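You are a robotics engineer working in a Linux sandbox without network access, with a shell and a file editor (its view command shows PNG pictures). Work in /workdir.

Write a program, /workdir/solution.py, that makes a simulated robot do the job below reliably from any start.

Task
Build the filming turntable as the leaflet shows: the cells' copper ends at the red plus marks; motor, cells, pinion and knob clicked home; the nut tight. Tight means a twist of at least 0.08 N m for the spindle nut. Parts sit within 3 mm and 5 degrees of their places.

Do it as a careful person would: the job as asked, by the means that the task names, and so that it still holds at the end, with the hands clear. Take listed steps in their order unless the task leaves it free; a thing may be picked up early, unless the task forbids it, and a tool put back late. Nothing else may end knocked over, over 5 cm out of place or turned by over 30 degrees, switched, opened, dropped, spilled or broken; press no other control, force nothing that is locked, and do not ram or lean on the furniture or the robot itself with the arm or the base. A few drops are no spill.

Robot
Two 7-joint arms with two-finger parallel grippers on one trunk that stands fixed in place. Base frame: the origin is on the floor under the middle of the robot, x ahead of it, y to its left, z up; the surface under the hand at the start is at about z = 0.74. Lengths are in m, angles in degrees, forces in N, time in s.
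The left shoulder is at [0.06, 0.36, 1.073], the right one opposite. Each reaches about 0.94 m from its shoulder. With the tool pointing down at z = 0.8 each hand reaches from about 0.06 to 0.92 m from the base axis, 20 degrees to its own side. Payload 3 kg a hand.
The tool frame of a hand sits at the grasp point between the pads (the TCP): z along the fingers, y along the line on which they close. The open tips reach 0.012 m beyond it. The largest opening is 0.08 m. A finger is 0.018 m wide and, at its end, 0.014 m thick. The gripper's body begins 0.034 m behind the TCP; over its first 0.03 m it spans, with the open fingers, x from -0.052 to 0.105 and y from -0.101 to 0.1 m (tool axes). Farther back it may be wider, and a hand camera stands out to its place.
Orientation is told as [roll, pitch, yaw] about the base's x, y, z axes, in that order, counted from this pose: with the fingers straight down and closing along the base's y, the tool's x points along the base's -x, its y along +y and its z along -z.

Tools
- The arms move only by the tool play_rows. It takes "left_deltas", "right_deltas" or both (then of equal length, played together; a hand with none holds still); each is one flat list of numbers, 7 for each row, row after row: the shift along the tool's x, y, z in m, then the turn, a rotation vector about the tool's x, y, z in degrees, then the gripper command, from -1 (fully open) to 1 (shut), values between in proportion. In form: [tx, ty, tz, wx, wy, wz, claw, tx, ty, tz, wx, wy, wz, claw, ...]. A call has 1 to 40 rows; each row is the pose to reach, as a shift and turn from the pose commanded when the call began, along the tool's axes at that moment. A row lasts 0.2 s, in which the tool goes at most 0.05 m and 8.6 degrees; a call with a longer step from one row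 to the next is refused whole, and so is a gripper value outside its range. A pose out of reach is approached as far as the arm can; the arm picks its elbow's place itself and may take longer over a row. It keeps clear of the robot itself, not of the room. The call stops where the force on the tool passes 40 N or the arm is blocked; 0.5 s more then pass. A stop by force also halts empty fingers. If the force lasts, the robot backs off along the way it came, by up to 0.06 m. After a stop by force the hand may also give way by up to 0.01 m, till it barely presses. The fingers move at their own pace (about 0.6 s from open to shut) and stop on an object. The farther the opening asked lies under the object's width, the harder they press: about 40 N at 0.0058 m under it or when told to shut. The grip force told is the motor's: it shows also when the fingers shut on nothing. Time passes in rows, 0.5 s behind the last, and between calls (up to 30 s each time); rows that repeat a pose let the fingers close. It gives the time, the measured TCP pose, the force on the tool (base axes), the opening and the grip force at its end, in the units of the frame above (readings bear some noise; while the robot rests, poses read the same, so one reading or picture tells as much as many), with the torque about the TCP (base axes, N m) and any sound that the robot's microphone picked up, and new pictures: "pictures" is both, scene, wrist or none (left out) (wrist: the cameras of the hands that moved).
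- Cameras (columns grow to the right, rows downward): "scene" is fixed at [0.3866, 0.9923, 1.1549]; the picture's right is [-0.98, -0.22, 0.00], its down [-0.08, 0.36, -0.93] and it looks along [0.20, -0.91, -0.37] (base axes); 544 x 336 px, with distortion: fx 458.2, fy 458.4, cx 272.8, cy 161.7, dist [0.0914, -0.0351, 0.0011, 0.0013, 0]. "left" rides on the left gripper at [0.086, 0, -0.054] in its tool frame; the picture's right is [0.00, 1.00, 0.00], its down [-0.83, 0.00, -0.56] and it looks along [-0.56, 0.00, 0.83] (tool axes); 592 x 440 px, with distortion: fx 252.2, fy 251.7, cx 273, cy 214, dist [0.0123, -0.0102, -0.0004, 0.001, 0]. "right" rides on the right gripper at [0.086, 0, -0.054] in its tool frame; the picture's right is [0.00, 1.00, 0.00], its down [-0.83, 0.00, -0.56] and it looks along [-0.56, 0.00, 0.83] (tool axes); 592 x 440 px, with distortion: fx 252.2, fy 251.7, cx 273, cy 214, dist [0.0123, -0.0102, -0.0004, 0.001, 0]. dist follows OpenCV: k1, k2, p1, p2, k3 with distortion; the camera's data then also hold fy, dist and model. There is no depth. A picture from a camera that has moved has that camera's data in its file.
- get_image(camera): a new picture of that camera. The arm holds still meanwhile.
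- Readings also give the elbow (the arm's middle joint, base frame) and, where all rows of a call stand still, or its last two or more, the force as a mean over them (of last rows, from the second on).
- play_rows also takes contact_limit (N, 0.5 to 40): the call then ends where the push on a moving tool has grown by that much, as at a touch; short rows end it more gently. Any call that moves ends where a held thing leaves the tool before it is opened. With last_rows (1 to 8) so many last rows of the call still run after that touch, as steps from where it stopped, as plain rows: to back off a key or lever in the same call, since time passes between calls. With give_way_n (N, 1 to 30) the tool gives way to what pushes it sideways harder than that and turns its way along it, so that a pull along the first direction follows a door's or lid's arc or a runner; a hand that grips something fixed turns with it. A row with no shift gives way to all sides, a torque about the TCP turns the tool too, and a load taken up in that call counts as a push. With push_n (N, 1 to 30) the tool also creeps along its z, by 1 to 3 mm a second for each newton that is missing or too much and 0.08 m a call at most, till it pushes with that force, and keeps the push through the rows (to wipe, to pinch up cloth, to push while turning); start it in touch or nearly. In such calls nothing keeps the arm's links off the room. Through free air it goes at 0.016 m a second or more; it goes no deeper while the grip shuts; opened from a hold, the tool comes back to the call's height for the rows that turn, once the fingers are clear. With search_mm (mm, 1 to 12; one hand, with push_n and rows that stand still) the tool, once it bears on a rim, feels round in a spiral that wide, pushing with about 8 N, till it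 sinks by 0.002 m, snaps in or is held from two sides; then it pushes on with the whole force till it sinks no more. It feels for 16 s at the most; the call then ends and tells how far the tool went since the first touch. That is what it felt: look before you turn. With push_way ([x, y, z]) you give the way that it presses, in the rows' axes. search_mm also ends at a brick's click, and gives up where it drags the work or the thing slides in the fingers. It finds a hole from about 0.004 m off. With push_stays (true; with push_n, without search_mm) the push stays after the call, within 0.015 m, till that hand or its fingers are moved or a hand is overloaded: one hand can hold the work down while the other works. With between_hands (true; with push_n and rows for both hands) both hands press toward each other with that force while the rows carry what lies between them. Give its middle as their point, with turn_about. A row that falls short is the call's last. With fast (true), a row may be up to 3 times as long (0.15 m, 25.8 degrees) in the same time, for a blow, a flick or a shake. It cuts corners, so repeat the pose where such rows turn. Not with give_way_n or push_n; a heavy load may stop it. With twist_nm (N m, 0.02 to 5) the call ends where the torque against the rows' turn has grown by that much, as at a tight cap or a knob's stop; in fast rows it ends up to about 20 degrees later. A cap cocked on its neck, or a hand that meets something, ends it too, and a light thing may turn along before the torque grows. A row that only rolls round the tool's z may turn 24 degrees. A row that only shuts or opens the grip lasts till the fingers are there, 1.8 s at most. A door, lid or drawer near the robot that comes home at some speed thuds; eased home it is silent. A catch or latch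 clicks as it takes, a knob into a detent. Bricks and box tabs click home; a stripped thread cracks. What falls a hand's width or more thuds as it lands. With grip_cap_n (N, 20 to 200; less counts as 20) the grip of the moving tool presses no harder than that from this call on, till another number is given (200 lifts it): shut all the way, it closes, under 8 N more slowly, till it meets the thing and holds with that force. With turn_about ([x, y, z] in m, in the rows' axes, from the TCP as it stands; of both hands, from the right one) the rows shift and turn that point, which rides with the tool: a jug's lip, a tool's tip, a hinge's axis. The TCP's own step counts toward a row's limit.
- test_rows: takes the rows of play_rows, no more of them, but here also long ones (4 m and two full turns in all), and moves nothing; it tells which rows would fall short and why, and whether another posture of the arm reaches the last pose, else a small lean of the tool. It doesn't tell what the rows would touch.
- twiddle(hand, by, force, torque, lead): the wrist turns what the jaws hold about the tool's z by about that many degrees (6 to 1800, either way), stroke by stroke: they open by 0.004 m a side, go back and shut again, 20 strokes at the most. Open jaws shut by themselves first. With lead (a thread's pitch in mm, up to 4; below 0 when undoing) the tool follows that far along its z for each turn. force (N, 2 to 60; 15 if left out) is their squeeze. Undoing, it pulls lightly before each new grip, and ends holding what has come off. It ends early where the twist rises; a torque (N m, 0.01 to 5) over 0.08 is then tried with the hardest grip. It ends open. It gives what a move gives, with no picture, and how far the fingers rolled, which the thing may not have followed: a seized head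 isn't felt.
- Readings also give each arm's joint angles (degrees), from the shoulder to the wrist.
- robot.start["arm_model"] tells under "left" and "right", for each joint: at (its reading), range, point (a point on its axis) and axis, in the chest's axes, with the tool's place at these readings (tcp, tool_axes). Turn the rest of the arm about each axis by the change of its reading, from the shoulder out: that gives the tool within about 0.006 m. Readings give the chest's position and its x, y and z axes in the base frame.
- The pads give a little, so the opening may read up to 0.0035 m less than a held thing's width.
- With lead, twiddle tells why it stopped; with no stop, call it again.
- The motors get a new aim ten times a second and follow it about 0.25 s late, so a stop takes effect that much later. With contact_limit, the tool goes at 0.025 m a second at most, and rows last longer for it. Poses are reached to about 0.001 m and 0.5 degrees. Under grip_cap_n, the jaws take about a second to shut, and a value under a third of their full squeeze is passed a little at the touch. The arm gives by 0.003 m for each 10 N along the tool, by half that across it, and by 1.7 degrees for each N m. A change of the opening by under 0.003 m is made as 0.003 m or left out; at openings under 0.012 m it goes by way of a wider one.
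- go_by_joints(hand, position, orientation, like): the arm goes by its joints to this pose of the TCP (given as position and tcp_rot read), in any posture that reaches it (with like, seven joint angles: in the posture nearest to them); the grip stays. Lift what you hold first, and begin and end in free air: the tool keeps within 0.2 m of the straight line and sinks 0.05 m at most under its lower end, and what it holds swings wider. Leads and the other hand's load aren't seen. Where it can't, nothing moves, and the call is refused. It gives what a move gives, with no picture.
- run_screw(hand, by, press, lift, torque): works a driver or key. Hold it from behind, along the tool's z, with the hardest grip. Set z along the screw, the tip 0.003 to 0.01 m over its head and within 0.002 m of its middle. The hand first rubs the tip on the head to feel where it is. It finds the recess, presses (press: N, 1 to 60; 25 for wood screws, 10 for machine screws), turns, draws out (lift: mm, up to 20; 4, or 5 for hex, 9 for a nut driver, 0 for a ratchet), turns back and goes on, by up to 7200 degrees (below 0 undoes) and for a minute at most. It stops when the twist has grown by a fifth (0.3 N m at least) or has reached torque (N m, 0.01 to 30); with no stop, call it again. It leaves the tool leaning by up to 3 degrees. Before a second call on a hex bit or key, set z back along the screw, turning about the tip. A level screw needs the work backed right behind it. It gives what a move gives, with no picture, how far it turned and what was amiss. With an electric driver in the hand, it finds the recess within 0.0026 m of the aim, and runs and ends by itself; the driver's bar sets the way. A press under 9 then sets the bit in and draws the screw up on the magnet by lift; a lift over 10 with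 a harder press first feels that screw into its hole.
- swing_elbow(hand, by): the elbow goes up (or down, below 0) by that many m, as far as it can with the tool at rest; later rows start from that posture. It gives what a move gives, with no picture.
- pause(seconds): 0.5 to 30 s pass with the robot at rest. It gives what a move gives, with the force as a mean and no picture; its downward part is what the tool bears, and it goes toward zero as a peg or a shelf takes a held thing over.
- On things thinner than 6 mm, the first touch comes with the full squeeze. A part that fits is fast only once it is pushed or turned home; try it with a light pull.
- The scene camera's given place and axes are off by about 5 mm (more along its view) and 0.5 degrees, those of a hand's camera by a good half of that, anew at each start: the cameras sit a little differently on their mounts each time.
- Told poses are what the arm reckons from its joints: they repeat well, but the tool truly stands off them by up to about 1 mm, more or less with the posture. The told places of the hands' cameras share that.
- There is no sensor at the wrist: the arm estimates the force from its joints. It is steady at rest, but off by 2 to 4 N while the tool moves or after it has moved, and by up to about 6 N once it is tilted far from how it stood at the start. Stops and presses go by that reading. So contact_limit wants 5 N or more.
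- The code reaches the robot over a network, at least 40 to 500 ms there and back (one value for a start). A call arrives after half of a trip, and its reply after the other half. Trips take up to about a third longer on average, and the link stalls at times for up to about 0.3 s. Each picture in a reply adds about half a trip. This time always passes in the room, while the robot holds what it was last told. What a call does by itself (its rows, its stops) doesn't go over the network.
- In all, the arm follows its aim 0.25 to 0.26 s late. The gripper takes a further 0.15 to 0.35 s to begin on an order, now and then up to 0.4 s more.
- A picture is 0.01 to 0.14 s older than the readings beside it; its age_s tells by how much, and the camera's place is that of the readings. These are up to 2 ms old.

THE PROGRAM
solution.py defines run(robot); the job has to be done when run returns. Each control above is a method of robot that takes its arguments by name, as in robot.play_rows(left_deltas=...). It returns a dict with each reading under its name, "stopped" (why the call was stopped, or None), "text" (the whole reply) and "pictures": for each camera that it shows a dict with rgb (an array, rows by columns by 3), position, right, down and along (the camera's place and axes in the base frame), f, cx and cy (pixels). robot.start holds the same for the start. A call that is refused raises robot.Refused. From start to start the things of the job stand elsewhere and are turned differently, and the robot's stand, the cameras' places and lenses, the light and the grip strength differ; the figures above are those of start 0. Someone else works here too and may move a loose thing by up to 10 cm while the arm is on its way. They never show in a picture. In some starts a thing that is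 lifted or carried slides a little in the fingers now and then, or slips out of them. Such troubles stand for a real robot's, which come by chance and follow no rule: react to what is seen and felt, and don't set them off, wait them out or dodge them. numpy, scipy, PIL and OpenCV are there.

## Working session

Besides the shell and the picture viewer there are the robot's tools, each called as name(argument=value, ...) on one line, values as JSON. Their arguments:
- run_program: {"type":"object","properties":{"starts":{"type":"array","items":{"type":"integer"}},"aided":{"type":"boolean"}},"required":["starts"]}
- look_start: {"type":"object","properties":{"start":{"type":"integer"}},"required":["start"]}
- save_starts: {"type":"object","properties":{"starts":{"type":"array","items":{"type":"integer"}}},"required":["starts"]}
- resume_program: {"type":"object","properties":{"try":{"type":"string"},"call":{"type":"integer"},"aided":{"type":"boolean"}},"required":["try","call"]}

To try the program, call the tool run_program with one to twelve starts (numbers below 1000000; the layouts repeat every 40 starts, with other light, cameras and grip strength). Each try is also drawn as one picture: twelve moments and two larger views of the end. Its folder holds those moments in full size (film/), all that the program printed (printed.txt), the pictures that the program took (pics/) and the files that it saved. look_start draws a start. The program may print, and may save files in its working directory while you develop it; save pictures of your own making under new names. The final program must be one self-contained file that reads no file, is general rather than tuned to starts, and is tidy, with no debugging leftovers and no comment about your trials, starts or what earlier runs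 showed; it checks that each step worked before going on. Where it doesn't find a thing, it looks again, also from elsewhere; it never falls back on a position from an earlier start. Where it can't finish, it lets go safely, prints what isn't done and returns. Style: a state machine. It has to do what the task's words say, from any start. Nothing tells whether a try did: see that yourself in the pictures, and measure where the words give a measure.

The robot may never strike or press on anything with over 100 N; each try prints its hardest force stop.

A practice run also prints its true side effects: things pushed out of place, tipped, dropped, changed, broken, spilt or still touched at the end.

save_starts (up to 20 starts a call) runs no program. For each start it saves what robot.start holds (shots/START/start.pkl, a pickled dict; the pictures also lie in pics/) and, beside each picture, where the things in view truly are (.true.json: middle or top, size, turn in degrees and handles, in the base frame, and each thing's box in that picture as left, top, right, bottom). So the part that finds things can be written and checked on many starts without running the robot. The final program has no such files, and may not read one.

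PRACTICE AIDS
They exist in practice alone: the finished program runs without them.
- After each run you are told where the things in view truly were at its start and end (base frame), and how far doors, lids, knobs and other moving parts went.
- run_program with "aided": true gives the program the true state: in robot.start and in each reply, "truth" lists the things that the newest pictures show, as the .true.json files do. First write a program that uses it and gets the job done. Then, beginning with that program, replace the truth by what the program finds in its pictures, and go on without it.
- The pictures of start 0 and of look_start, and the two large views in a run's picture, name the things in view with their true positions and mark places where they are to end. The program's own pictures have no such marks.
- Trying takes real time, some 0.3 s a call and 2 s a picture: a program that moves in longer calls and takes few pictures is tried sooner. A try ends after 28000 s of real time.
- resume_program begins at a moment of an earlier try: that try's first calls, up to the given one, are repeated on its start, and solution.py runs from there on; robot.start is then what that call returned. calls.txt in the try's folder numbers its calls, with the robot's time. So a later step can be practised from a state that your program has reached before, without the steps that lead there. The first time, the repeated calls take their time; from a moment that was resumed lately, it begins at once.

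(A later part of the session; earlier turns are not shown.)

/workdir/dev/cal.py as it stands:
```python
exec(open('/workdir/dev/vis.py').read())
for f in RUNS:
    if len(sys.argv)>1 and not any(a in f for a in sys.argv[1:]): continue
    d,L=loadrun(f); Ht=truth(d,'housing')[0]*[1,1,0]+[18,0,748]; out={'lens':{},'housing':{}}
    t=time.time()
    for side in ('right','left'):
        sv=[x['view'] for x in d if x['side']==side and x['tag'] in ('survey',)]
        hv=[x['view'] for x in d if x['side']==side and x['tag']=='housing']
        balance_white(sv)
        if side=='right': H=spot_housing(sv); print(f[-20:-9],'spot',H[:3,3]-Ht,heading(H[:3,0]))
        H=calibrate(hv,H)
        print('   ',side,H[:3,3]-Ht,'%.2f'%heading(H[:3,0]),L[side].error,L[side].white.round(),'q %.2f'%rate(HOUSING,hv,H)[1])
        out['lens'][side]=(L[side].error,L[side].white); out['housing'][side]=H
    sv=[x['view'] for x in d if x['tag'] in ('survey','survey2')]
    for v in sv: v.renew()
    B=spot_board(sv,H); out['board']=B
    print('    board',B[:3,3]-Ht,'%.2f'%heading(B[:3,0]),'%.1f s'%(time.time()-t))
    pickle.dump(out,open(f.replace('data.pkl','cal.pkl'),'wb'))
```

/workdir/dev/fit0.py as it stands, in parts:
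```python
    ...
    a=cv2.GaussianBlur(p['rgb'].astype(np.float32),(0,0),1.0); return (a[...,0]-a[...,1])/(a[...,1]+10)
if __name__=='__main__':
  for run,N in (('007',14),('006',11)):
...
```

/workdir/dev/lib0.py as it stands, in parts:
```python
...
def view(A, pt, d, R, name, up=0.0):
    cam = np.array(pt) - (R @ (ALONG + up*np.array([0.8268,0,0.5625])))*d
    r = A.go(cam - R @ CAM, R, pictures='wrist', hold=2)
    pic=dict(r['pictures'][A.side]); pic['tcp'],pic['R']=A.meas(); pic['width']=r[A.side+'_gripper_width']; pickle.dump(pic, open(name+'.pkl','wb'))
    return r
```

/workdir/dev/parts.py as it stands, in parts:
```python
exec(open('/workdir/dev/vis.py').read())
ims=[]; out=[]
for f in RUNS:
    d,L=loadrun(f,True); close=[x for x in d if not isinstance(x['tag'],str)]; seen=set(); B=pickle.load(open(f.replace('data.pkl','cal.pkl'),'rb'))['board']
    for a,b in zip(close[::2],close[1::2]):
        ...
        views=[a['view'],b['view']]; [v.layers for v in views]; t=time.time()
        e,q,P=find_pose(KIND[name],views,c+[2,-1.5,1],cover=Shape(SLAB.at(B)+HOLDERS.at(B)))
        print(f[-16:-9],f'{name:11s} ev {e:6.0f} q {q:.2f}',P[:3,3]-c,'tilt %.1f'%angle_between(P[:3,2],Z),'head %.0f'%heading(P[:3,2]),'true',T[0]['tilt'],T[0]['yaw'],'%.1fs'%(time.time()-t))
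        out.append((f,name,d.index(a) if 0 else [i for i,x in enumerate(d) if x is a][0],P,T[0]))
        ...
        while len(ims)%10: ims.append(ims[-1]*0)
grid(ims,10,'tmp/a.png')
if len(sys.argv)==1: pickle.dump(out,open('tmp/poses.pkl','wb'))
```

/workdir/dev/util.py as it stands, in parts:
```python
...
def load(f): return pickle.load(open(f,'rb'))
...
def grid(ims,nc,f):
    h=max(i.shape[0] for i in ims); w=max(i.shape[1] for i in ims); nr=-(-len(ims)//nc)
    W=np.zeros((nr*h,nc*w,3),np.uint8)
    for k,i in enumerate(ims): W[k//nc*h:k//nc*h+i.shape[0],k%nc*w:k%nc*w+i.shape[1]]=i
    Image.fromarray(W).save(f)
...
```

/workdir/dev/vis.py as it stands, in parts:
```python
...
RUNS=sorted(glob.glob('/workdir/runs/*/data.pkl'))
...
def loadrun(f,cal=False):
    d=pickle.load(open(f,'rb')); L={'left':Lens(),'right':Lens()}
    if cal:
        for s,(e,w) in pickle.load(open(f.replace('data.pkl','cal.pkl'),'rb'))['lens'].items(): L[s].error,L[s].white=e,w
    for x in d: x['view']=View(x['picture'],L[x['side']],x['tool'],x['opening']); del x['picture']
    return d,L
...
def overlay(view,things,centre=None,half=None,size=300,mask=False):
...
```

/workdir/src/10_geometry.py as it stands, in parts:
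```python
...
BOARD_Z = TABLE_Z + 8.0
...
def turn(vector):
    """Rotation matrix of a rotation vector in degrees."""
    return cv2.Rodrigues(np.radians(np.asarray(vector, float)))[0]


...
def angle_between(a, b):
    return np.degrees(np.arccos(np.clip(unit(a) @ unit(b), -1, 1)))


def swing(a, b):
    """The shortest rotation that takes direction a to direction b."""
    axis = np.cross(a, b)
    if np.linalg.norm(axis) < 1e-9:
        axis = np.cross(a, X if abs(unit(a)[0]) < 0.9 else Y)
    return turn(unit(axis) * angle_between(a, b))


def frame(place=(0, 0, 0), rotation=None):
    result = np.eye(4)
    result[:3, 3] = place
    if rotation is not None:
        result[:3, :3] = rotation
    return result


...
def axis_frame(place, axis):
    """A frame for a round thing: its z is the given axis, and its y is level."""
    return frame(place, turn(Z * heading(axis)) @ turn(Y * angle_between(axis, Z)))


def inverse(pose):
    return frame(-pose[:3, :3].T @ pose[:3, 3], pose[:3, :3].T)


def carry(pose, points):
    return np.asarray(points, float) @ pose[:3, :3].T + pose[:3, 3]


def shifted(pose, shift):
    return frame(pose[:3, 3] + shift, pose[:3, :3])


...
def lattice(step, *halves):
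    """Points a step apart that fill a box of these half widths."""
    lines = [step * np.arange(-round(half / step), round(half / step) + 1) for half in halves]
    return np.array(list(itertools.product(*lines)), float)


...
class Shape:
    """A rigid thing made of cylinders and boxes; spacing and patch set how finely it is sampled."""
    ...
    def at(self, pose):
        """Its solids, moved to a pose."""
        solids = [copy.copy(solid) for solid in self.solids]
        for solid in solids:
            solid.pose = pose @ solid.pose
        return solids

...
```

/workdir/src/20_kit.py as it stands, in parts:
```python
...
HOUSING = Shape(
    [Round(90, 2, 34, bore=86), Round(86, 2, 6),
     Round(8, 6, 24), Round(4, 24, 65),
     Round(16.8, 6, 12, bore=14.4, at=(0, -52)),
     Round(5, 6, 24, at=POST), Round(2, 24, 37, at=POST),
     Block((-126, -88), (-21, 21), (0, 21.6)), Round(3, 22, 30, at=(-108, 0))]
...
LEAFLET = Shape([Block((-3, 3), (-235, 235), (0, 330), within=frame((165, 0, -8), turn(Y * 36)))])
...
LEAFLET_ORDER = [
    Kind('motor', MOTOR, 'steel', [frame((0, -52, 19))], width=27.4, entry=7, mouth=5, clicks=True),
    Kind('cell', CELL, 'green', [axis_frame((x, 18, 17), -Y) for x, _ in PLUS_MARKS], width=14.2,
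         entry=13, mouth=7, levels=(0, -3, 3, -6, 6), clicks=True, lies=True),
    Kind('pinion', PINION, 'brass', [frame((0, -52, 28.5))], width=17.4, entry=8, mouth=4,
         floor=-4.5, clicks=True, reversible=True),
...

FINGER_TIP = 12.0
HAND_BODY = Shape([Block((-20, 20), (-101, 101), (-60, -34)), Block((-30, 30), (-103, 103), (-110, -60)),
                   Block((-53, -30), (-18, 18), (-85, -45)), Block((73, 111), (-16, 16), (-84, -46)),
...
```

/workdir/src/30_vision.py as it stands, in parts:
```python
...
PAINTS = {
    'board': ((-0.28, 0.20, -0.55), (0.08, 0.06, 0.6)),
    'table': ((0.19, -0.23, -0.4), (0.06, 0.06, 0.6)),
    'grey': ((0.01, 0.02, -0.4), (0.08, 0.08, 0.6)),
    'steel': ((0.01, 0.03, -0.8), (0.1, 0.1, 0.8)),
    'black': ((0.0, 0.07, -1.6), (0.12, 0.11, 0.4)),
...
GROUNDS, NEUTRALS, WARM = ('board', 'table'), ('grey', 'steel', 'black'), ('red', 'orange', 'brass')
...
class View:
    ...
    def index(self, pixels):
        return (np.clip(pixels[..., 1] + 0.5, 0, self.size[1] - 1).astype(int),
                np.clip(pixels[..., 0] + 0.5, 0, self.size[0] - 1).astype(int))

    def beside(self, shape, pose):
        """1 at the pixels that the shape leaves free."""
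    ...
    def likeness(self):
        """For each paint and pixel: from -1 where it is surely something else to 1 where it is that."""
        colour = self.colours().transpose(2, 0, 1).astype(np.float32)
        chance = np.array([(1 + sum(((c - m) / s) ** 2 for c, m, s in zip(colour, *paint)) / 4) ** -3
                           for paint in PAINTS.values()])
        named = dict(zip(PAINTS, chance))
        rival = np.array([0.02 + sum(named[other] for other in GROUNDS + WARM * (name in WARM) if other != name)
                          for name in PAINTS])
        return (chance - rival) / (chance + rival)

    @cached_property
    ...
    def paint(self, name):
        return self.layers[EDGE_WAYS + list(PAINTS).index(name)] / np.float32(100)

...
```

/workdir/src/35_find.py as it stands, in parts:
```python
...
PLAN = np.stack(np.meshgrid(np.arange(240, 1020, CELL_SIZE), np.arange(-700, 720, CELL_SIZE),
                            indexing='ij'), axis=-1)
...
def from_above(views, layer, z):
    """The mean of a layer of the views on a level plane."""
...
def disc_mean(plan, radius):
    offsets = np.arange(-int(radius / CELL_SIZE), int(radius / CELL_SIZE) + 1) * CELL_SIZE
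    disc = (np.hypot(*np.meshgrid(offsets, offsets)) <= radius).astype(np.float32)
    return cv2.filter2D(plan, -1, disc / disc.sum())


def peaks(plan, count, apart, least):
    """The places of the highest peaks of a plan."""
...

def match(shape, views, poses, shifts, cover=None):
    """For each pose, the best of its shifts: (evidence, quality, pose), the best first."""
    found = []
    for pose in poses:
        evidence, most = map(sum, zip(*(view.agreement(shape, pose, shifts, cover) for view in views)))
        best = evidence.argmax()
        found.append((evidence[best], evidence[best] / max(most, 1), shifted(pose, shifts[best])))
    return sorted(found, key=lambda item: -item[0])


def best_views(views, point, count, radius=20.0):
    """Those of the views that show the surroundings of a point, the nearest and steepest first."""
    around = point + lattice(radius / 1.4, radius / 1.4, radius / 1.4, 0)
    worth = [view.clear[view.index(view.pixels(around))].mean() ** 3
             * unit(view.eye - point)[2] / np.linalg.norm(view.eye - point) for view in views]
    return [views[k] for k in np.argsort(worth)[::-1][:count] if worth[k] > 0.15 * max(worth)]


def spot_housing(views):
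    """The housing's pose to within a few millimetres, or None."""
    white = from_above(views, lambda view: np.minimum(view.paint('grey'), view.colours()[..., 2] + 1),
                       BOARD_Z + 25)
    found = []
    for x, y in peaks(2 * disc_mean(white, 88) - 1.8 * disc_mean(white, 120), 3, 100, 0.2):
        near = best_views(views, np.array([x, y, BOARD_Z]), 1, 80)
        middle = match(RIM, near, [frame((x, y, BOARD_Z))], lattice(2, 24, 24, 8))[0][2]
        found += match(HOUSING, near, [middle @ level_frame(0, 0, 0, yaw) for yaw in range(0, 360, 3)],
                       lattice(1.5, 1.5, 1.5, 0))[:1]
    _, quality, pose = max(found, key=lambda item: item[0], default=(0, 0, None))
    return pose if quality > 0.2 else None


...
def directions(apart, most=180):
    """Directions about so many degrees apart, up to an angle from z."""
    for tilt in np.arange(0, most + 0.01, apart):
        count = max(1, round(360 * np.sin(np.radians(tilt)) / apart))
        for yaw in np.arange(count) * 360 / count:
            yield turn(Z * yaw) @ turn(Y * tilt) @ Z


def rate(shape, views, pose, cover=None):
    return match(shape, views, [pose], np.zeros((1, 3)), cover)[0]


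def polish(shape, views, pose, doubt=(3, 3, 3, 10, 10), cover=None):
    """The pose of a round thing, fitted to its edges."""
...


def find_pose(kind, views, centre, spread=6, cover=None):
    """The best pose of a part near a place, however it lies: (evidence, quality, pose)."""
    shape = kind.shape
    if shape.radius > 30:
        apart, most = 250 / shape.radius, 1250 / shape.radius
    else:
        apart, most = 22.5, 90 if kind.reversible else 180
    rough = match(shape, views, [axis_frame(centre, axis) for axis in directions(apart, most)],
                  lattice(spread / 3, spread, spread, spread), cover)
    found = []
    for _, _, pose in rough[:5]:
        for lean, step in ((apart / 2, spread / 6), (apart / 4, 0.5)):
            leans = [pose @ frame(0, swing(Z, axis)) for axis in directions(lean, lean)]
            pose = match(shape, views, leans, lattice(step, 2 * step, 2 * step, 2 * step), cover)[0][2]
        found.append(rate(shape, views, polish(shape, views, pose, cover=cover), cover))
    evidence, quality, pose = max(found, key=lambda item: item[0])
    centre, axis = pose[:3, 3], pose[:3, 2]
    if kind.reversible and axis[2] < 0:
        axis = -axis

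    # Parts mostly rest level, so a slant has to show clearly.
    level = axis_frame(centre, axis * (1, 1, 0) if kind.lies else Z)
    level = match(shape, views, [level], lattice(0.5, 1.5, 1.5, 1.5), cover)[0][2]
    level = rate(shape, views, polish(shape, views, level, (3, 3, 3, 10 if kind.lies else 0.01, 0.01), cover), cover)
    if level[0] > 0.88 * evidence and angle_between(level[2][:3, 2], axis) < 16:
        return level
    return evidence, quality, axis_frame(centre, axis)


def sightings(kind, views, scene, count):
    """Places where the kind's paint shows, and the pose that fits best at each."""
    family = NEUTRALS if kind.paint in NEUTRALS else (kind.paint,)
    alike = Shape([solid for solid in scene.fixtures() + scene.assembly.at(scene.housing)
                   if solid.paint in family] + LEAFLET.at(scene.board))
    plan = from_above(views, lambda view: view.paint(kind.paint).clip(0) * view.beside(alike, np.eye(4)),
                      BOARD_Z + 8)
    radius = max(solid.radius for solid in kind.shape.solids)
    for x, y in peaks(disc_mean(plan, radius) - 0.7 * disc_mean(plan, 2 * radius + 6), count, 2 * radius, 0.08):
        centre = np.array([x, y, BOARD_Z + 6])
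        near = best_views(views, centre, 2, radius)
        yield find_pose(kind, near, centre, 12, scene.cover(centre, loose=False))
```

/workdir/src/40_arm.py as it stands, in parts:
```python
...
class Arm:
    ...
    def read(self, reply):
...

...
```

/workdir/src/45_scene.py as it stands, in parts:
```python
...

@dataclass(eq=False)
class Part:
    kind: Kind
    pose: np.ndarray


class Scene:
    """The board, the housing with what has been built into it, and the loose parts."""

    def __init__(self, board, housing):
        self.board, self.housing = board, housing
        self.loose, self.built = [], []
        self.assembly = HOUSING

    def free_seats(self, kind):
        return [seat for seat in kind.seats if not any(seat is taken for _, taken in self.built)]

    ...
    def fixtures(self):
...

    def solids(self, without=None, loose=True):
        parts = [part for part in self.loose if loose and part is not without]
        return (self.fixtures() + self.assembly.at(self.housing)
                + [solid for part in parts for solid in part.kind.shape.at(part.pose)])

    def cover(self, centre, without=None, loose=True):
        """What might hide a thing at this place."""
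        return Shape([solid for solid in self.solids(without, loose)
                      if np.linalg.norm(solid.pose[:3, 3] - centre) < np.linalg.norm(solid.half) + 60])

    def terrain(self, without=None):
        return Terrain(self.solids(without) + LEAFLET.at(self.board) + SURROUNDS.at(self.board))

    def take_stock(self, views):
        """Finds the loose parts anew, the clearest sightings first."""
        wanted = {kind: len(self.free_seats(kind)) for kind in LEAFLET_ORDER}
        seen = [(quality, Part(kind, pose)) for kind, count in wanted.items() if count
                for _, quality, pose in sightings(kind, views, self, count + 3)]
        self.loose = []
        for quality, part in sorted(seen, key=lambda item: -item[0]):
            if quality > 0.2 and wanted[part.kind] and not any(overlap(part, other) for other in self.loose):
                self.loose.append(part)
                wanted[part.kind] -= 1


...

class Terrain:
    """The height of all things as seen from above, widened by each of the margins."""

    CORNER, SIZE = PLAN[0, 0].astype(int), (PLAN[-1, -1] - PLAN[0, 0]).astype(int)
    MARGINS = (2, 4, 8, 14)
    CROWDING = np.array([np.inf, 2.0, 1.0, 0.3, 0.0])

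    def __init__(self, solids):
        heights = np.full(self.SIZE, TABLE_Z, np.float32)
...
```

```bash
cd /workdir && python3 - <<'E'
p='src/30_vision.py'; s=open(p).read()
a=s.index("        named = dict(zip(PAINTS"); b=s.index("        return (chance - rival)")
s=s[:a]+'''        named = dict(zip(PAINTS, chance))
        rival = np.array([0.02 + sum(named[other] for other in GROUNDS if other != name)
                          + 0.25 * sum(named[other] for other in WARM if other != name and name in WARM)
                          for name in PAINTS])
'''+s[b:]
open(p,'w').write(s)
p='src/35_find.py'; s=open(p).read()
a=s.index("def sightings")
s=s[:a]
s=s.replace('''def match(shape''','''@dataclass
class Sighting:
    """How well a shape at a pose agrees with pictures: in all, and as a share of the most possible."""
    evidence: float
    quality: float
    pose: np.ndarray

    @property
    def merit(self):
        return self.evidence * max(self.quality, 0.01)


def match(shape''')
s=s.replace('''    """For each pose, the best of its shifts: (evidence, quality, pose), the best first."""''','''    """For each pose, the best of its shifts; the best of these first."""''')
s=s.replace("found.append((evidence[best], evidence[best] / max(most, 1), shifted(pose, shifts[best])))","found.append(Sighting(evidence[best], evidence[best] / max(most, 1), shifted(pose, shifts[best])))")
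s=s.replace("return sorted(found, key=lambda item: -item[0])","return sorted(found, key=lambda sighting: -sighting.evidence)")
s=s.replace("[0][2]","[0].pose")
s=s.replace('''    _, quality, pose = max(found, key=lambda item: item[0], default=(0, 0, None))
    return pose if quality > 0.2 else None
''','''    best = max(found, key=lambda sighting: sighting.evidence, default=None)
    return best.pose if best and best.quality > 0.15 else None
''')
a=s.index("def find_pose")
s=s[:a]+'''def find_pose(kind, views, centre, spread=6, cover=None, tries=5):
    """The best sighting of a part near a place, however it lies."""
    shape = kind.shape
    if shape.radius > 30:
        axes = directions(250 / shape.radius, 1250 / shape.radius)
    else:
        axes = directions(22.5, 90 if kind.reversible else 180)
    apart = min(22.5, 250 / shape.radius)
    rough = match(shape, views, [axis_frame(centre, axis) for axis in axes],
                  lattice(spread / 3, spread, spread, spread), cover)
    found = []
    for pose in (sighting.pose for sighting in rough[:tries]):
        for lean, step in ((apart / 2, spread / 6), (apart / 4, 0.5)):
            leans = [pose @ frame(0, swing(Z, axis)) for axis in directions(lean, lean)]
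            pose = match(shape, views, leans, lattice(step, 2 * step, 2 * step, 2 * step), cover)[0].pose
        found.append(rate(shape, views, polish(shape, views, pose, cover=cover), cover))
    best = max(found, key=lambda sighting: sighting.evidence)
    centre, axis = best.pose[:3, 3], best.pose[:3, 2]
    if kind.reversible and axis[2] < 0:
        axis = -axis

    # Parts mostly rest level, so a slant has to show clearly.
    level = axis_frame(centre, axis * (1, 1, 0) if kind.lies else Z)
    level = match(shape, views, [level], lattice(0.5, 1.5, 1.5, 1.5), cover)[0].pose
    level = polish(shape, views, level, (3, 3, 3, 10 if kind.lies else 0.01, 0.01), cover)
    flat = rate(shape, views, level, cover)
    if flat.evidence > 0.88 * best.evidence and angle_between(level[:3, 2], axis) < 16:
        best, axis = flat, level[:3, 2] if kind.lies else Z
    return Sighting(best.evidence, best.quality, axis_frame(best.pose[:3, 3], axis))


'''
open(p,'w').write(s)
p='src/45_scene.py'; s=open(p).read()
a=s.index("    def take_stock"); b=s.index("class Terrain")
s=s[:a]+'''    def sightings(self, kind, views, count):
        """The best pose of the kind at each of the places where its paint shows most."""
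        family = NEUTRALS if kind.paint in NEUTRALS else (kind.paint,)
        known = Shape([solid for solid in self.fixtures() + self.assembly.at(self.housing) if solid.paint in family]
                      + [solid for part in self.loose for solid in part.kind.shape.at(part.pose)]
                      + LEAFLET.at(self.board))
        plan = from_above(views, lambda view: view.paint(kind.paint).clip(0) * view.beside(known, np.eye(4)),
                          BOARD_Z + 8)
        radius = kind.shape.solids[0].radius
        plan = disc_mean(plan, radius) - disc_mean(plan, 2 * radius + 6)
        plan *= np.all(np.abs(carry(inverse(self.board), np.dstack([PLAN, plan]))[..., :2]) < (420, 560), axis=2)
        for place in self.vain[kind]:
            plan *= np.linalg.norm(PLAN - place[:2], axis=2) > 15
        for x, y in peaks(plan, count, kind.shape.radius + 6, max(0.05, 0.3 * plan.max())):
            centre = np.array([x, y, BOARD_Z + 8])
            yield find_pose(kind, best_views(views, centre, 3, radius), centre, 12, self.cover(centre), tries=2)

    def take_stock(self, views):
        """Finds the loose parts anew, the large ones first."""
        self.loose = []
        for kind in sorted(LEAFLET_ORDER, key=lambda kind: -kind.shape.radius):
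            wanted = len(self.free_seats(kind))
            seen = list(self.sightings(kind, views, wanted + 3)) if wanted else []
            for sighting in sorted(seen, key=lambda sighting: -sighting.merit):
                places = [part.pose[:2, 3] for part in self.loose]
                if wanted and sighting.quality > 0.05 and all(
                        np.linalg.norm(place - sighting.pose[:2, 3]) > 14 for place in places):
                    self.loose.append(Part(kind, sighting.pose))
                    wanted -= 1


'''+s[b:]
s=s.replace('''        self.assembly = HOUSING
''','''        self.assembly = HOUSING
        self.vain = {kind: [] for kind in LEAFLET_ORDER}        # places that proved not to hold it
''')
s=s.replace('''    def solids(self, without=None, loose=True):
        parts = [part for part in self.loose if loose and part is not without]
''','''    def solids(self, without=None):
        parts = [part for part in self.loose if part is not without]
''').replace("without=None, loose=True):\n        \"\"\"What","without=None):\n        \"\"\"What").replace("self.solids(without, loose)","self.solids(without)")
open(p,'w').write(s)
p='dev/parts.py'; s=open(p).read()
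s=s.replace("e,q,P=find_pose(","r=find_pose(").replace("        print(f[-16:-9]","        e,q,P=r.evidence,r.quality,r.pose\n        print(f[-16:-9]"); open(p,'w').write(s)
p='dev/cal.py'; s=open(p).read(); s=s.replace("rate(HOUSING,hv,H)[1]","rate(HOUSING,hv,H).quality"); open(p,'w').write(s)
E
cat > dev/survey.py <<'E'
exec(open('/workdir/dev/vis.py').read())
def report(sc,views,T):
    orig=sc.sightings
    def spy(k,views,n):
        row=[]; R=list(orig(k,views,n))
        for r in sorted(R,key=lambda r:-r.merit):
            P=r.pose; t=min(T,key=lambda t:np.linalg.norm(np.array(t['centre'])*1000-P[:3,3])); e_=np.linalg.norm(np.array(t['centre'])*1000-P[:3,3])
            row.append(('*%.1f'%e_ if k.name in t['name'] and e_<15 else t['name'][-6:] if e_<t['size'][0]*500+5 else '-')+' q%.2f/%.0f'%(r.quality,r.merit))
        print('  %-11s'%k.name,' | '.join(row)); return R
    sc.sightings=spy; t0=time.time(); sc.take_stock(views); print('  %.1f s'%(time.time()-t0),len(sc.loose))
if __name__=='__main__':
  for f in RUNS:
    if len(sys.argv)>1 and not any(a in f for a in sys.argv[1:]): continue
    d,L=loadrun(f,True); cal=pickle.load(open(f.replace('data.pkl','cal.pkl'),'rb'))
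    sv=[x for x in d if x['tag']=='survey']; views=[x['view'] for x in sv]
    T={tuple(t['centre']):t for x in sv for t in x['truth']}
    print(f); report(Scene(cal['board'],cal['housing']['left']),views,list(T.values()))
E
python3 dev/survey.py
```

```text
/workdir/runs/011_start0/data.pkl
  platter     *2.3 q0.46/2003
  plinth      *4.4 q0.55/417
  large gear  e gear q0.14/4
  cell        *1.6 q0.33/75 | *2.7 q0.13/12
  motor       *3.3 q0.37/142 | d knob q0.18/33 | le nut q0.14/19 | - q-0.07/-0
  small gear  *5.1 q0.59/176
  nut         *1.0 q0.21/26 | d knob q0.17/17 | - q-0.06/-0 | roller q-0.16/-0
  knob        *2.1 q0.23/50 | roller q0.13/14 | - q0.12/3 | - q0.06/2
  roller      *3.8 q0.14/6 | - q0.20/4 | *5.3 q0.07/3
  pinion      *2.7 q0.40/56
  13.7 s 13
/workdir/runs/011_start7/data.pkl
  platter     *2.2 q0.53/2992
  plinth      *6.6 q0.44/57 | - q0.34/33 | le nut q-0.25/-2 | - q-0.25/-3
  large gear  *3.9 q0.51/294
  cell        *1.7 q0.29/57 | *5.6 q0.20/24
  motor       le nut q0.28/79 | *1.7 q0.21/61 | d knob q0.22/18
  small gear  *5.1 q0.52/134
  nut          motor q0.28/59 | d knob q0.30/21 | roller q-0.16/-1 | roller q-0.18/-1
  knob        - q0.25/48 | *7.1 q0.34/33
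  roller      *2.6 q0.16/12 | *3.2 q0.12/7 | *12.8 q0.17/6
  pinion      *3.6 q0.45/68
  11.9 s 13
/workdir/runs/018_start12/data.pkl
  platter     *1.9 q0.42/1939
  plinth      *0.3 q0.61/538
  large gear  *1.6 q0.53/341
  cell        *0.8 q0.26/48 | *1.7 q0.29/40
  motor       le nut q0.30/114 | *3.6 q0.32/90 | - q0.35/43 | d knob q0.15/18
  small gear  *4.8 q0.50/84
  nut          motor q0.45/99 | - q0.61/67 | - q0.38/64 | d knob q0.25/25
  knob        - q0.50/75 | *6.2 q0.33/59 | - q0.41/50 | - q0.34/48
  roller      *1.2 q0.16/12 | *2.5 q0.09/4 | *2.5 q0.07/2
  pinion      *1.5 q0.29/29
  12.1 s 13
/workdir/runs/018_start14/data.pkl
  platter     *3.7 q0.55/3425
  plinth      *0.1 q0.67/648 | - q-0.21/-2
  large gear  *2.6 q0.55/379
  cell        *4.7 q0.27/39 | *1.4 q0.23/37
  motor       le nut q0.34/108 | *1.8 q0.29/75 | - q0.39/53 | d knob q0.13/12
  small gear  *6.7 q0.58/111
  nut          motor q0.39/77 | - q0.64/73 | - q0.64/73 | d knob q0.20/13
  knob        - q0.53/82 | - q0.27/32 | *5.2 q0.22/29 | - q0.12/8
  roller      *0.9 q0.17/14 | *2.2 q0.14/9 | *0.6 q0.13/9
  pinion      *0.6 q0.30/33
  13.0 s 13
/workdir/runs/018_start31/data.pkl
  platter     *2.3 q0.53/1884
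  plinth      *1.4 q0.66/610 | - q-0.24/-3
  large gear  *1.4 q0.51/339
  cell        *1.9 q0.40/110 | *2.2 q0.24/41
  motor       *5.8 q0.35/145 | le nut q0.31/89 | d knob q0.11/9
  small gear  *5.6 q0.58/164
  nut         *1.0 q0.36/90 | d knob q0.21/19
  knob        *4.3 q0.18/15 | roller q0.06/3
  roller      *3.5 q0.22/22 | *2.2 q0.20/20 | *3.3 q0.12/7
  pinion      *1.1 q0.50/88
  12.5 s 13
/workdir/runs/018_start39/data.pkl
  platter     *1.4 q0.49/2838
  plinth      *0.6 q0.66/634
  large gear  *1.0 q0.57/427
  cell        *1.3 q0.29/61 | *13.1 q0.14/14
  motor       *11.6 q0.30/87 | d knob q0.15/18 | le nut q0.12/5 | - q-0.05/-0
  small gear  *1.1 q0.46/144
  nut         d knob q0.19/13 | *13.4 q0.25/9 | roller q-0.18/-1 | roller q-0.19/-1
  knob        roller q0.08/5 | roller q0.06/3 | le nut q0.08/2 | roller q0.03/1
  roller      *1.4 q0.18/16 | *1.2 q0.18/16
  pinion      *0.4 q0.37/50
  14.7 s 12
```

```bash
cd /workdir && cat > /tmp/v.py <<'E'
exec(open('/workdir/dev/vis.py').read())
out=[]
for f in (RUNS[0],RUNS[3],RUNS[5]):
    d,L=loadrun(f,True); cal=pickle.load(open(f.replace('data.pkl','cal.pkl'),'rb'))
    views=[x['view'] for x in d if x['tag']=='survey']
    sc=Scene(cal['board'],cal['housing']['left'])
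    rgb=np.dstack([from_above(views,lambda v:v.image[...,c]*220/v.lens.white[c],BOARD_Z+8) for c in range(3)]).clip(0,255).astype(np.uint8)
    known = Shape([solid for solid in sc.fixtures() + sc.assembly.at(sc.housing) if solid.paint in NEUTRALS] + LEAFLET.at(sc.board))
    plan = from_above(views, lambda view: view.paint('steel').clip(0) * view.beside(known, np.eye(4)), BOARD_Z + 8)
    out+=[rgb[::-1,::-1].copy(),np.dstack([plan*255]*3).clip(0,255).astype(np.uint8)[::-1,::-1]]
grid(out,2,'tmp/a.png')
E
python3 /tmp/v.py
```

```text
(no output)
```

View /workdir/tmp/a.png

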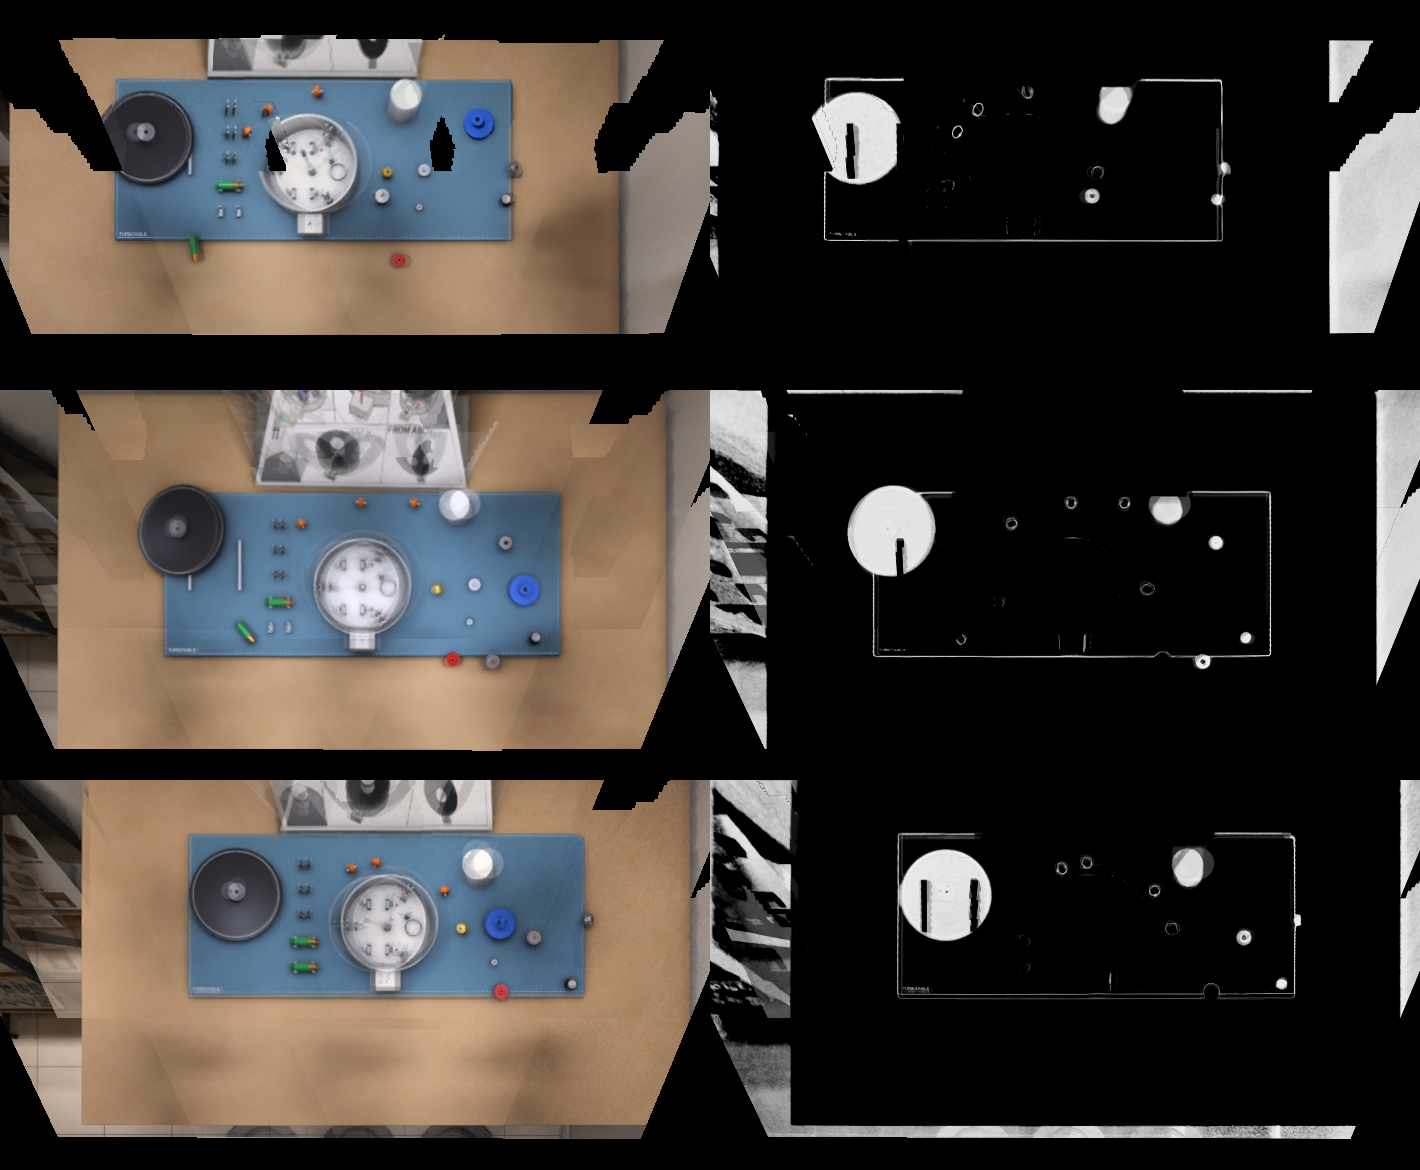

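```bash
cd /workdir && python3 - <<'E'
p='src/35_find.py'; s=open(p).read()
s=s.replace('''def find_pose(kind, views, centre, spread=6, cover=None, tries=5):''','''def spot_part(kind, views, centre, cover):
    """The best sighting of a part near a roughly known place, taking it to rest level."""
    axes = [turn(Z * yaw) @ X for yaw in range(0, 180 if kind.reversible else 360, 15)] if kind.lies else [Z]
    pose = match(kind.shape, views, [axis_frame(centre, axis) for axis in axes], lattice(2, 12, 12, 10), cover)[0].pose
    return match(kind.shape, views, [pose], lattice(0.7, 2, 2, 2), cover)[0]


def find_pose(kind, views, centre, cover, spread=6):''').replace("rough[:tries]","rough[:5]")
open(p,'w').write(s)
p='src/45_scene.py'; s=open(p).read()
a=s.index("    def sightings"); b=s.index("class Terrain")
s=s[:a]+'''    def sightings(self, kind, views, count):
        """The best pose of the kind at each of the places where its paint stands out most."""
        family = NEUTRALS if kind.paint in NEUTRALS else (kind.paint,)
        known = Shape([solid for solid in self.fixtures() + self.assembly.at(self.housing) if solid.paint in family]
                      + [solid for part in self.loose for solid in part.kind.shape.at(part.pose)]
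                      + LEAFLET.at(self.board))
        plan = from_above(views, lambda view: view.paint(kind.paint).clip(0) * view.beside(known, np.eye(4)),
                          BOARD_Z + 8)
        radius = kind.shape.solids[0].radius
        plan = disc_mean(plan, radius) - disc_mean(plan, 2 * radius + 6)
        on_board = carry(inverse(self.board), np.dstack([PLAN, plan]))
        plan *= (np.abs(on_board[..., 0] + 50) < 370) & (np.abs(on_board[..., 1]) < 560)
        for place in self.vain[kind]:
            plan *= np.linalg.norm(PLAN - place[:2], axis=2) > 15
        for x, y in peaks(plan, count, kind.shape.radius + radius, max(0.04, 0.35 * plan.max())):
            centre = np.array([x, y, BOARD_Z + 6])
            yield spot_part(kind, best_views(views, centre, 3, radius), centre, self.cover(centre))

    def take_stock(self, views):
        """Finds the loose parts anew: one kind after another, and look-alikes together."""
        self.loose = []
        plain = [[kind] for kind in LEAFLET_ORDER if kind not in LOOK_ALIKES]
        for group in sorted(plain, key=lambda group: -group[0].shape.radius) + [LOOK_ALIKES]:
            wanted = {kind: len(self.free_seats(kind)) for kind in group}
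            seen = [(sighting, kind) for kind in group if wanted[kind]
                    for sighting in self.sightings(kind, views, sum(wanted.values()) + 1)]
            for sighting, kind in sorted(seen, key=lambda item: -item[0].quality):
                if wanted[kind] and sighting.quality > 0 and all(
                        np.linalg.norm((part.pose - sighting.pose)[:2, 3]) > 15 for part in self.loose):
                    self.loose.append(Part(kind, sighting.pose))
                    wanted[kind] -= 1


'''+s[b:]
open(p,'w').write(s)
p='src/20_kit.py'; s=open(p).read()
s=s.replace("\nFINGER_TIP = 12.0","LOOK_ALIKES = [kind for kind in LEAFLET_ORDER if kind.paint in ('steel', 'black') and kind.shape.radius < 25]\n\nFINGER_TIP = 12.0")
open(p,'w').write(s)
p='dev/survey.py'; s=open(p).read()
s=s.replace("sorted(R,key=lambda r:-r.merit)","R").replace("len(sc.loose))","len(sc.loose),'WRONG:',[p.kind.name for p in sc.loose if not any(p.kind.name in t['name'] and np.linalg.norm(np.array(t['centre'])*1000-p.pose[:3,3])<12 for t in T)])")
open(p,'w').write(s)
E
python3 dev/survey.py
```

```text
Traceback (most recent call last):
  File "/workdir/dev/survey.py", line 1, in <module>
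    exec(open('/workdir/dev/vis.py').read())
    ~~~~^^^^^^^^^^^^^^^^^^^^^^^^^^^^^^^^^^^^
  File "<string>", line 2, in <module>
  File "<string>", line 406, in <module>
  File "<string>", line 262, in radius
  File "<string>", line 258, in cloud
  File "<string>", line 253, in faces
NameError: name 'PAINTS' is not defined. Did you mean: 'PLINTH'?
```

```bash
cd /workdir && sed -i "s/^LOOK_ALIKES = .*/LOOK_ALIKES = [kind for kind in LEAFLET_ORDER if kind.shape in (MOTOR, KNOB, NUT)]/" src/20_kit.py && python3 dev/survey.py
```

```text
/workdir/runs/011_start0/data.pkl
  platter     *5.6 q0.49/2268
  plinth      *1.7 q0.56/431
  large gear  *1.8 q0.58/133
  cell        *14.3 q0.10/7 | *2.6 q0.16/18
  small gear  *1.8 q0.43/125
  roller      *5.2 q0.15/7 | - q0.20/4 | *3.5 q0.08/3 | n cell q0.09/4
  pinion      *2.7 q0.41/60
  motor       *2.5 q0.32/141 | d knob q0.09/10 | le nut q0.05/3
  knob        *0.8 q0.23/47 | le nut q-0.03/-0 | roller q-0.11/-1
  nut          motor q0.34/92 | d knob q0.09/6 | *8.9 q0.12/10
  3.8 s 13 WRONG: ['cell', 'roller', 'roller', 'nut', 'motor']
/workdir/runs/011_start7/data.pkl
  platter     *9.1 q0.40/1780
  plinth      plinth q0.44/57 |  motor q-0.30/-4
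  large gear  *2.4 q0.52/310
  cell        *10.6 q0.16/14 | *6.3 q0.18/20
  small gear  *2.0 q0.37/95
  roller      *1.8 q0.18/15 | *1.8 q0.13/7 | *13.0 q0.18/6
  pinion      *2.3 q0.42/64
  motor       le nut q0.22/59 | *1.1 q0.18/44 | d knob q0.23/24
  knob        *8.9 q0.32/34 | le nut q0.10/9 |  motor q0.05/3
  nut         *2.1 q0.34/85 |  motor q0.27/57 | d knob q0.31/22
  3.4 s 13 WRONG: ['plinth', 'roller']
/workdir/runs/018_start12/data.pkl
  platter     *1.8 q0.43/1959
  plinth      *0.9 q0.62/554
  large gear  *0.6 q0.53/345
  cell        *9.2 q0.21/21 | *3.7 q0.24/41
  small gear  *1.8 q0.35/58
  roller      *1.6 q0.16/12 | *2.4 q0.08/3 | *1.9 q0.11/5
  pinion      *1.4 q0.28/27
  motor       le nut q0.31/123 | *3.8 q0.34/106 | d knob q0.07/5 | - q-0.01/-0
  knob        *4.6 q0.08/4
  nut         *0.7 q0.44/131 | d knob q0.15/11 |  motor q0.38/77 | - q0.23/39
  4.6 s 13 WRONG: []
/workdir/runs/018_start14/data.pkl
  platter     *3.6 q0.48/2630
  plinth      *0.8 q0.67/647
  large gear  *1.8 q0.58/439
  cell        *2.4 q0.22/29 | *1.4 q0.24/41
  small gear  *2.7 q0.37/61
  roller      *1.5 q0.15/12 | *1.5 q0.17/15 | *1.6 q0.12/8
  pinion      *1.0 q0.31/33
  motor       le nut q0.32/133 | *1.0 q0.30/82 | d knob q0.08/5
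  knob        *2.9 q0.24/34 | le nut q0.07/5 | - q-0.00/-0 |  motor q0.09/6
  nut         *0.7 q0.45/140 |  motor q0.39/79 | d knob q0.09/4
  4.0 s 13 WRONG: []
/workdir/runs/018_start31/data.pkl
  platter     *9.9 q0.23/242
  plinth      *1.3 q0.65/603
  large gear  *0.9 q0.52/354
  cell        *11.6 q0.23/36 | *4.0 q0.23/36
  small gear  *0.7 q0.41/113
  roller      *2.6 q0.22/22 | *3.0 q0.12/7 | *2.3 q0.20/20
  pinion      *1.3 q0.48/83
  motor       le nut q0.25/77 | *1.1 q0.36/174 | d knob q0.04/2
  knob        *2.1 q0.06/3 | le nut q0.07/4
  nut         *0.8 q0.40/105 |  motor q0.41/134 | d knob q0.07/3
  4.7 s 13 WRONG: ['nut', 'motor']
/workdir/runs/018_start39/data.pkl
  platter     *2.7 q0.50/3050
  plinth      *0.8 q0.66/633
  large gear  *1.7 q0.57/424
  cell        *13.3 q0.15/16 | *13.3 q0.14/14
  small gear  *0.8 q0.46/143
  roller      *0.3 q0.18/16 | *1.0 q0.18/15 | *1.3 q0.18/15
  pinion      *0.4 q0.37/49
  motor       *2.5 q0.33/137 | d knob q0.10/8 | le nut q-0.00/-0
  knob        *1.0 q0.28/48 | le nut q-0.01/-0
  nut          motor q0.32/79 | d knob q0.17/12 | *7.9 q0.06/1
  3.8 s 13 WRONG: ['cell', 'cell']
```

```bash
cd /workdir && python3 - <<'E'
p='src/35_find.py'; s=open(p).read()
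s=s.replace("def spot_part(kind, views, centre, cover):","def spot_part(kind, views, centre):").replace("lattice(2, 12, 12, 10), cover)","lattice(2, 14, 14, 10))").replace("lattice(0.7, 2, 2, 2), cover)","lattice(0.7, 2, 2, 2))")
open(p,'w').write(s)
p='src/45_scene.py'; s=open(p).read()
s=s.replace("best_views(views, centre, 3, radius), centre, self.cover(centre))","best_views(views, centre, 2, radius), centre)")
open(p,'w').write(s)
E
python3 dev/survey.py | grep -E "cell|roller  |WRONG|motor  |nut  |knob  "
cat > /tmp/v.py <<'E'
exec(open('/workdir/dev/vis.py').read())
ims=[]
for f in (RUNS[5],RUNS[4]):
    d,L=loadrun(f,True); cal=pickle.load(open(f.replace('data.pkl','cal.pkl'),'rb'))
    views=[x['view'] for x in d if x['tag']=='survey']
    sc=Scene(cal['board'],cal['housing']['left']); sc.take_stock(views)
    for p in sc.loose:
        if p.kind.name in ('cell','roller','motor','nut','knob'):
            for v in best_views(views,p.pose[:3,3],2,10): ims.append(overlay(v,[(p.kind.shape,p.pose)],p.pose[:3,3],32,190))
grid(ims,8,'tmp/a.png')
E
python3 /tmp/v.py
```

```text
  cell        *3.3 q0.20/19 | *3.6 q0.20/19
  roller      *5.2 q0.15/7 | - q0.13/3 | *12.7 q0.03/0
  motor       *14.3 q0.34/108 | d knob q0.06/4 | le nut q-0.00/-0
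  knob        *0.8 q0.25/39 | le nut q-0.05/-0
  nut          motor q0.40/85 | d knob q0.10/6 | *9.5 q0.07/3
  2.9 s 12 WRONG: ['roller', 'roller', 'pinion', 'nut']
  cell        *2.5 q0.21/22 | *2.5 q0.24/27
  roller      *13.9 q0.20/12 | - q0.10/3 | - q0.12/5
  motor       le nut q0.23/47 | *9.1 q0.18/30 | d knob q0.23/24
  knob        *8.9 q0.32/34 | le nut q0.12/9 |  motor q0.06/2
  nut         *1.9 q0.42/87 |  motor q0.28/40 | d knob q0.31/22
  3.1 s 13 WRONG: ['roller', 'roller', 'roller', 'pinion']
  cell        *6.4 q0.24/28 | *4.5 q0.25/31
  roller      *0.3 q0.18/10 | *2.3 q0.15/7 | *1.8 q0.16/8
  motor       le nut q0.34/104 | *3.8 q0.34/106 | d knob q0.07/4 | - q0.03/1
  knob        *4.6 q0.08/4
  nut         *1.4 q0.55/153 | d knob q0.14/11 |  motor q0.38/77 | - q0.27/35
  4.4 s 13 WRONG: []
  cell        *7.7 q0.19/15 | *1.4 q0.29/40
  roller      *2.9 q0.15/8 | *0.8 q0.22/16 | *0.8 q0.22/15
  motor       le nut q0.39/139 | *1.0 q0.30/82 | d knob q0.05/2
  knob        *2.9 q0.24/34 | le nut q0.08/5 | - q0.05/2 |  motor q0.09/6
  nut         *0.9 q0.57/162 |  motor q0.39/79 | d knob q0.09/4
  4.7 s 13 WRONG: []
  cell        *1.7 q0.29/40 | *3.4 q0.25/28
  roller      *2.3 q0.24/18 | *3.9 q0.16/8 | *4.2 q0.25/20
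  motor       le nut q0.25/57 | *0.6 q0.39/140 | d knob q0.04/2
  knob        *2.3 q0.04/1 | le nut q0.08/4
  nut         *0.8 q0.44/99 |  motor q0.42/91 | d knob q0.08/3
  4.5 s 13 WRONG: []
  cell        *3.9 q0.26/33 | *4.0 q0.26/31
  roller      *0.3 q0.19/11 | *2.8 q0.18/10 | *1.3 q0.20/12
  motor       *2.1 q0.43/168 | d knob q0.07/4 | le nut q-0.06/-0
  knob        *1.0 q0.28/48 | le nut q-0.04/-0
  nut          motor q0.46/106 | d knob q0.06/2 | *9.9 q-0.02/-0
  5.2 s 12 WRONG: ['nut']
```

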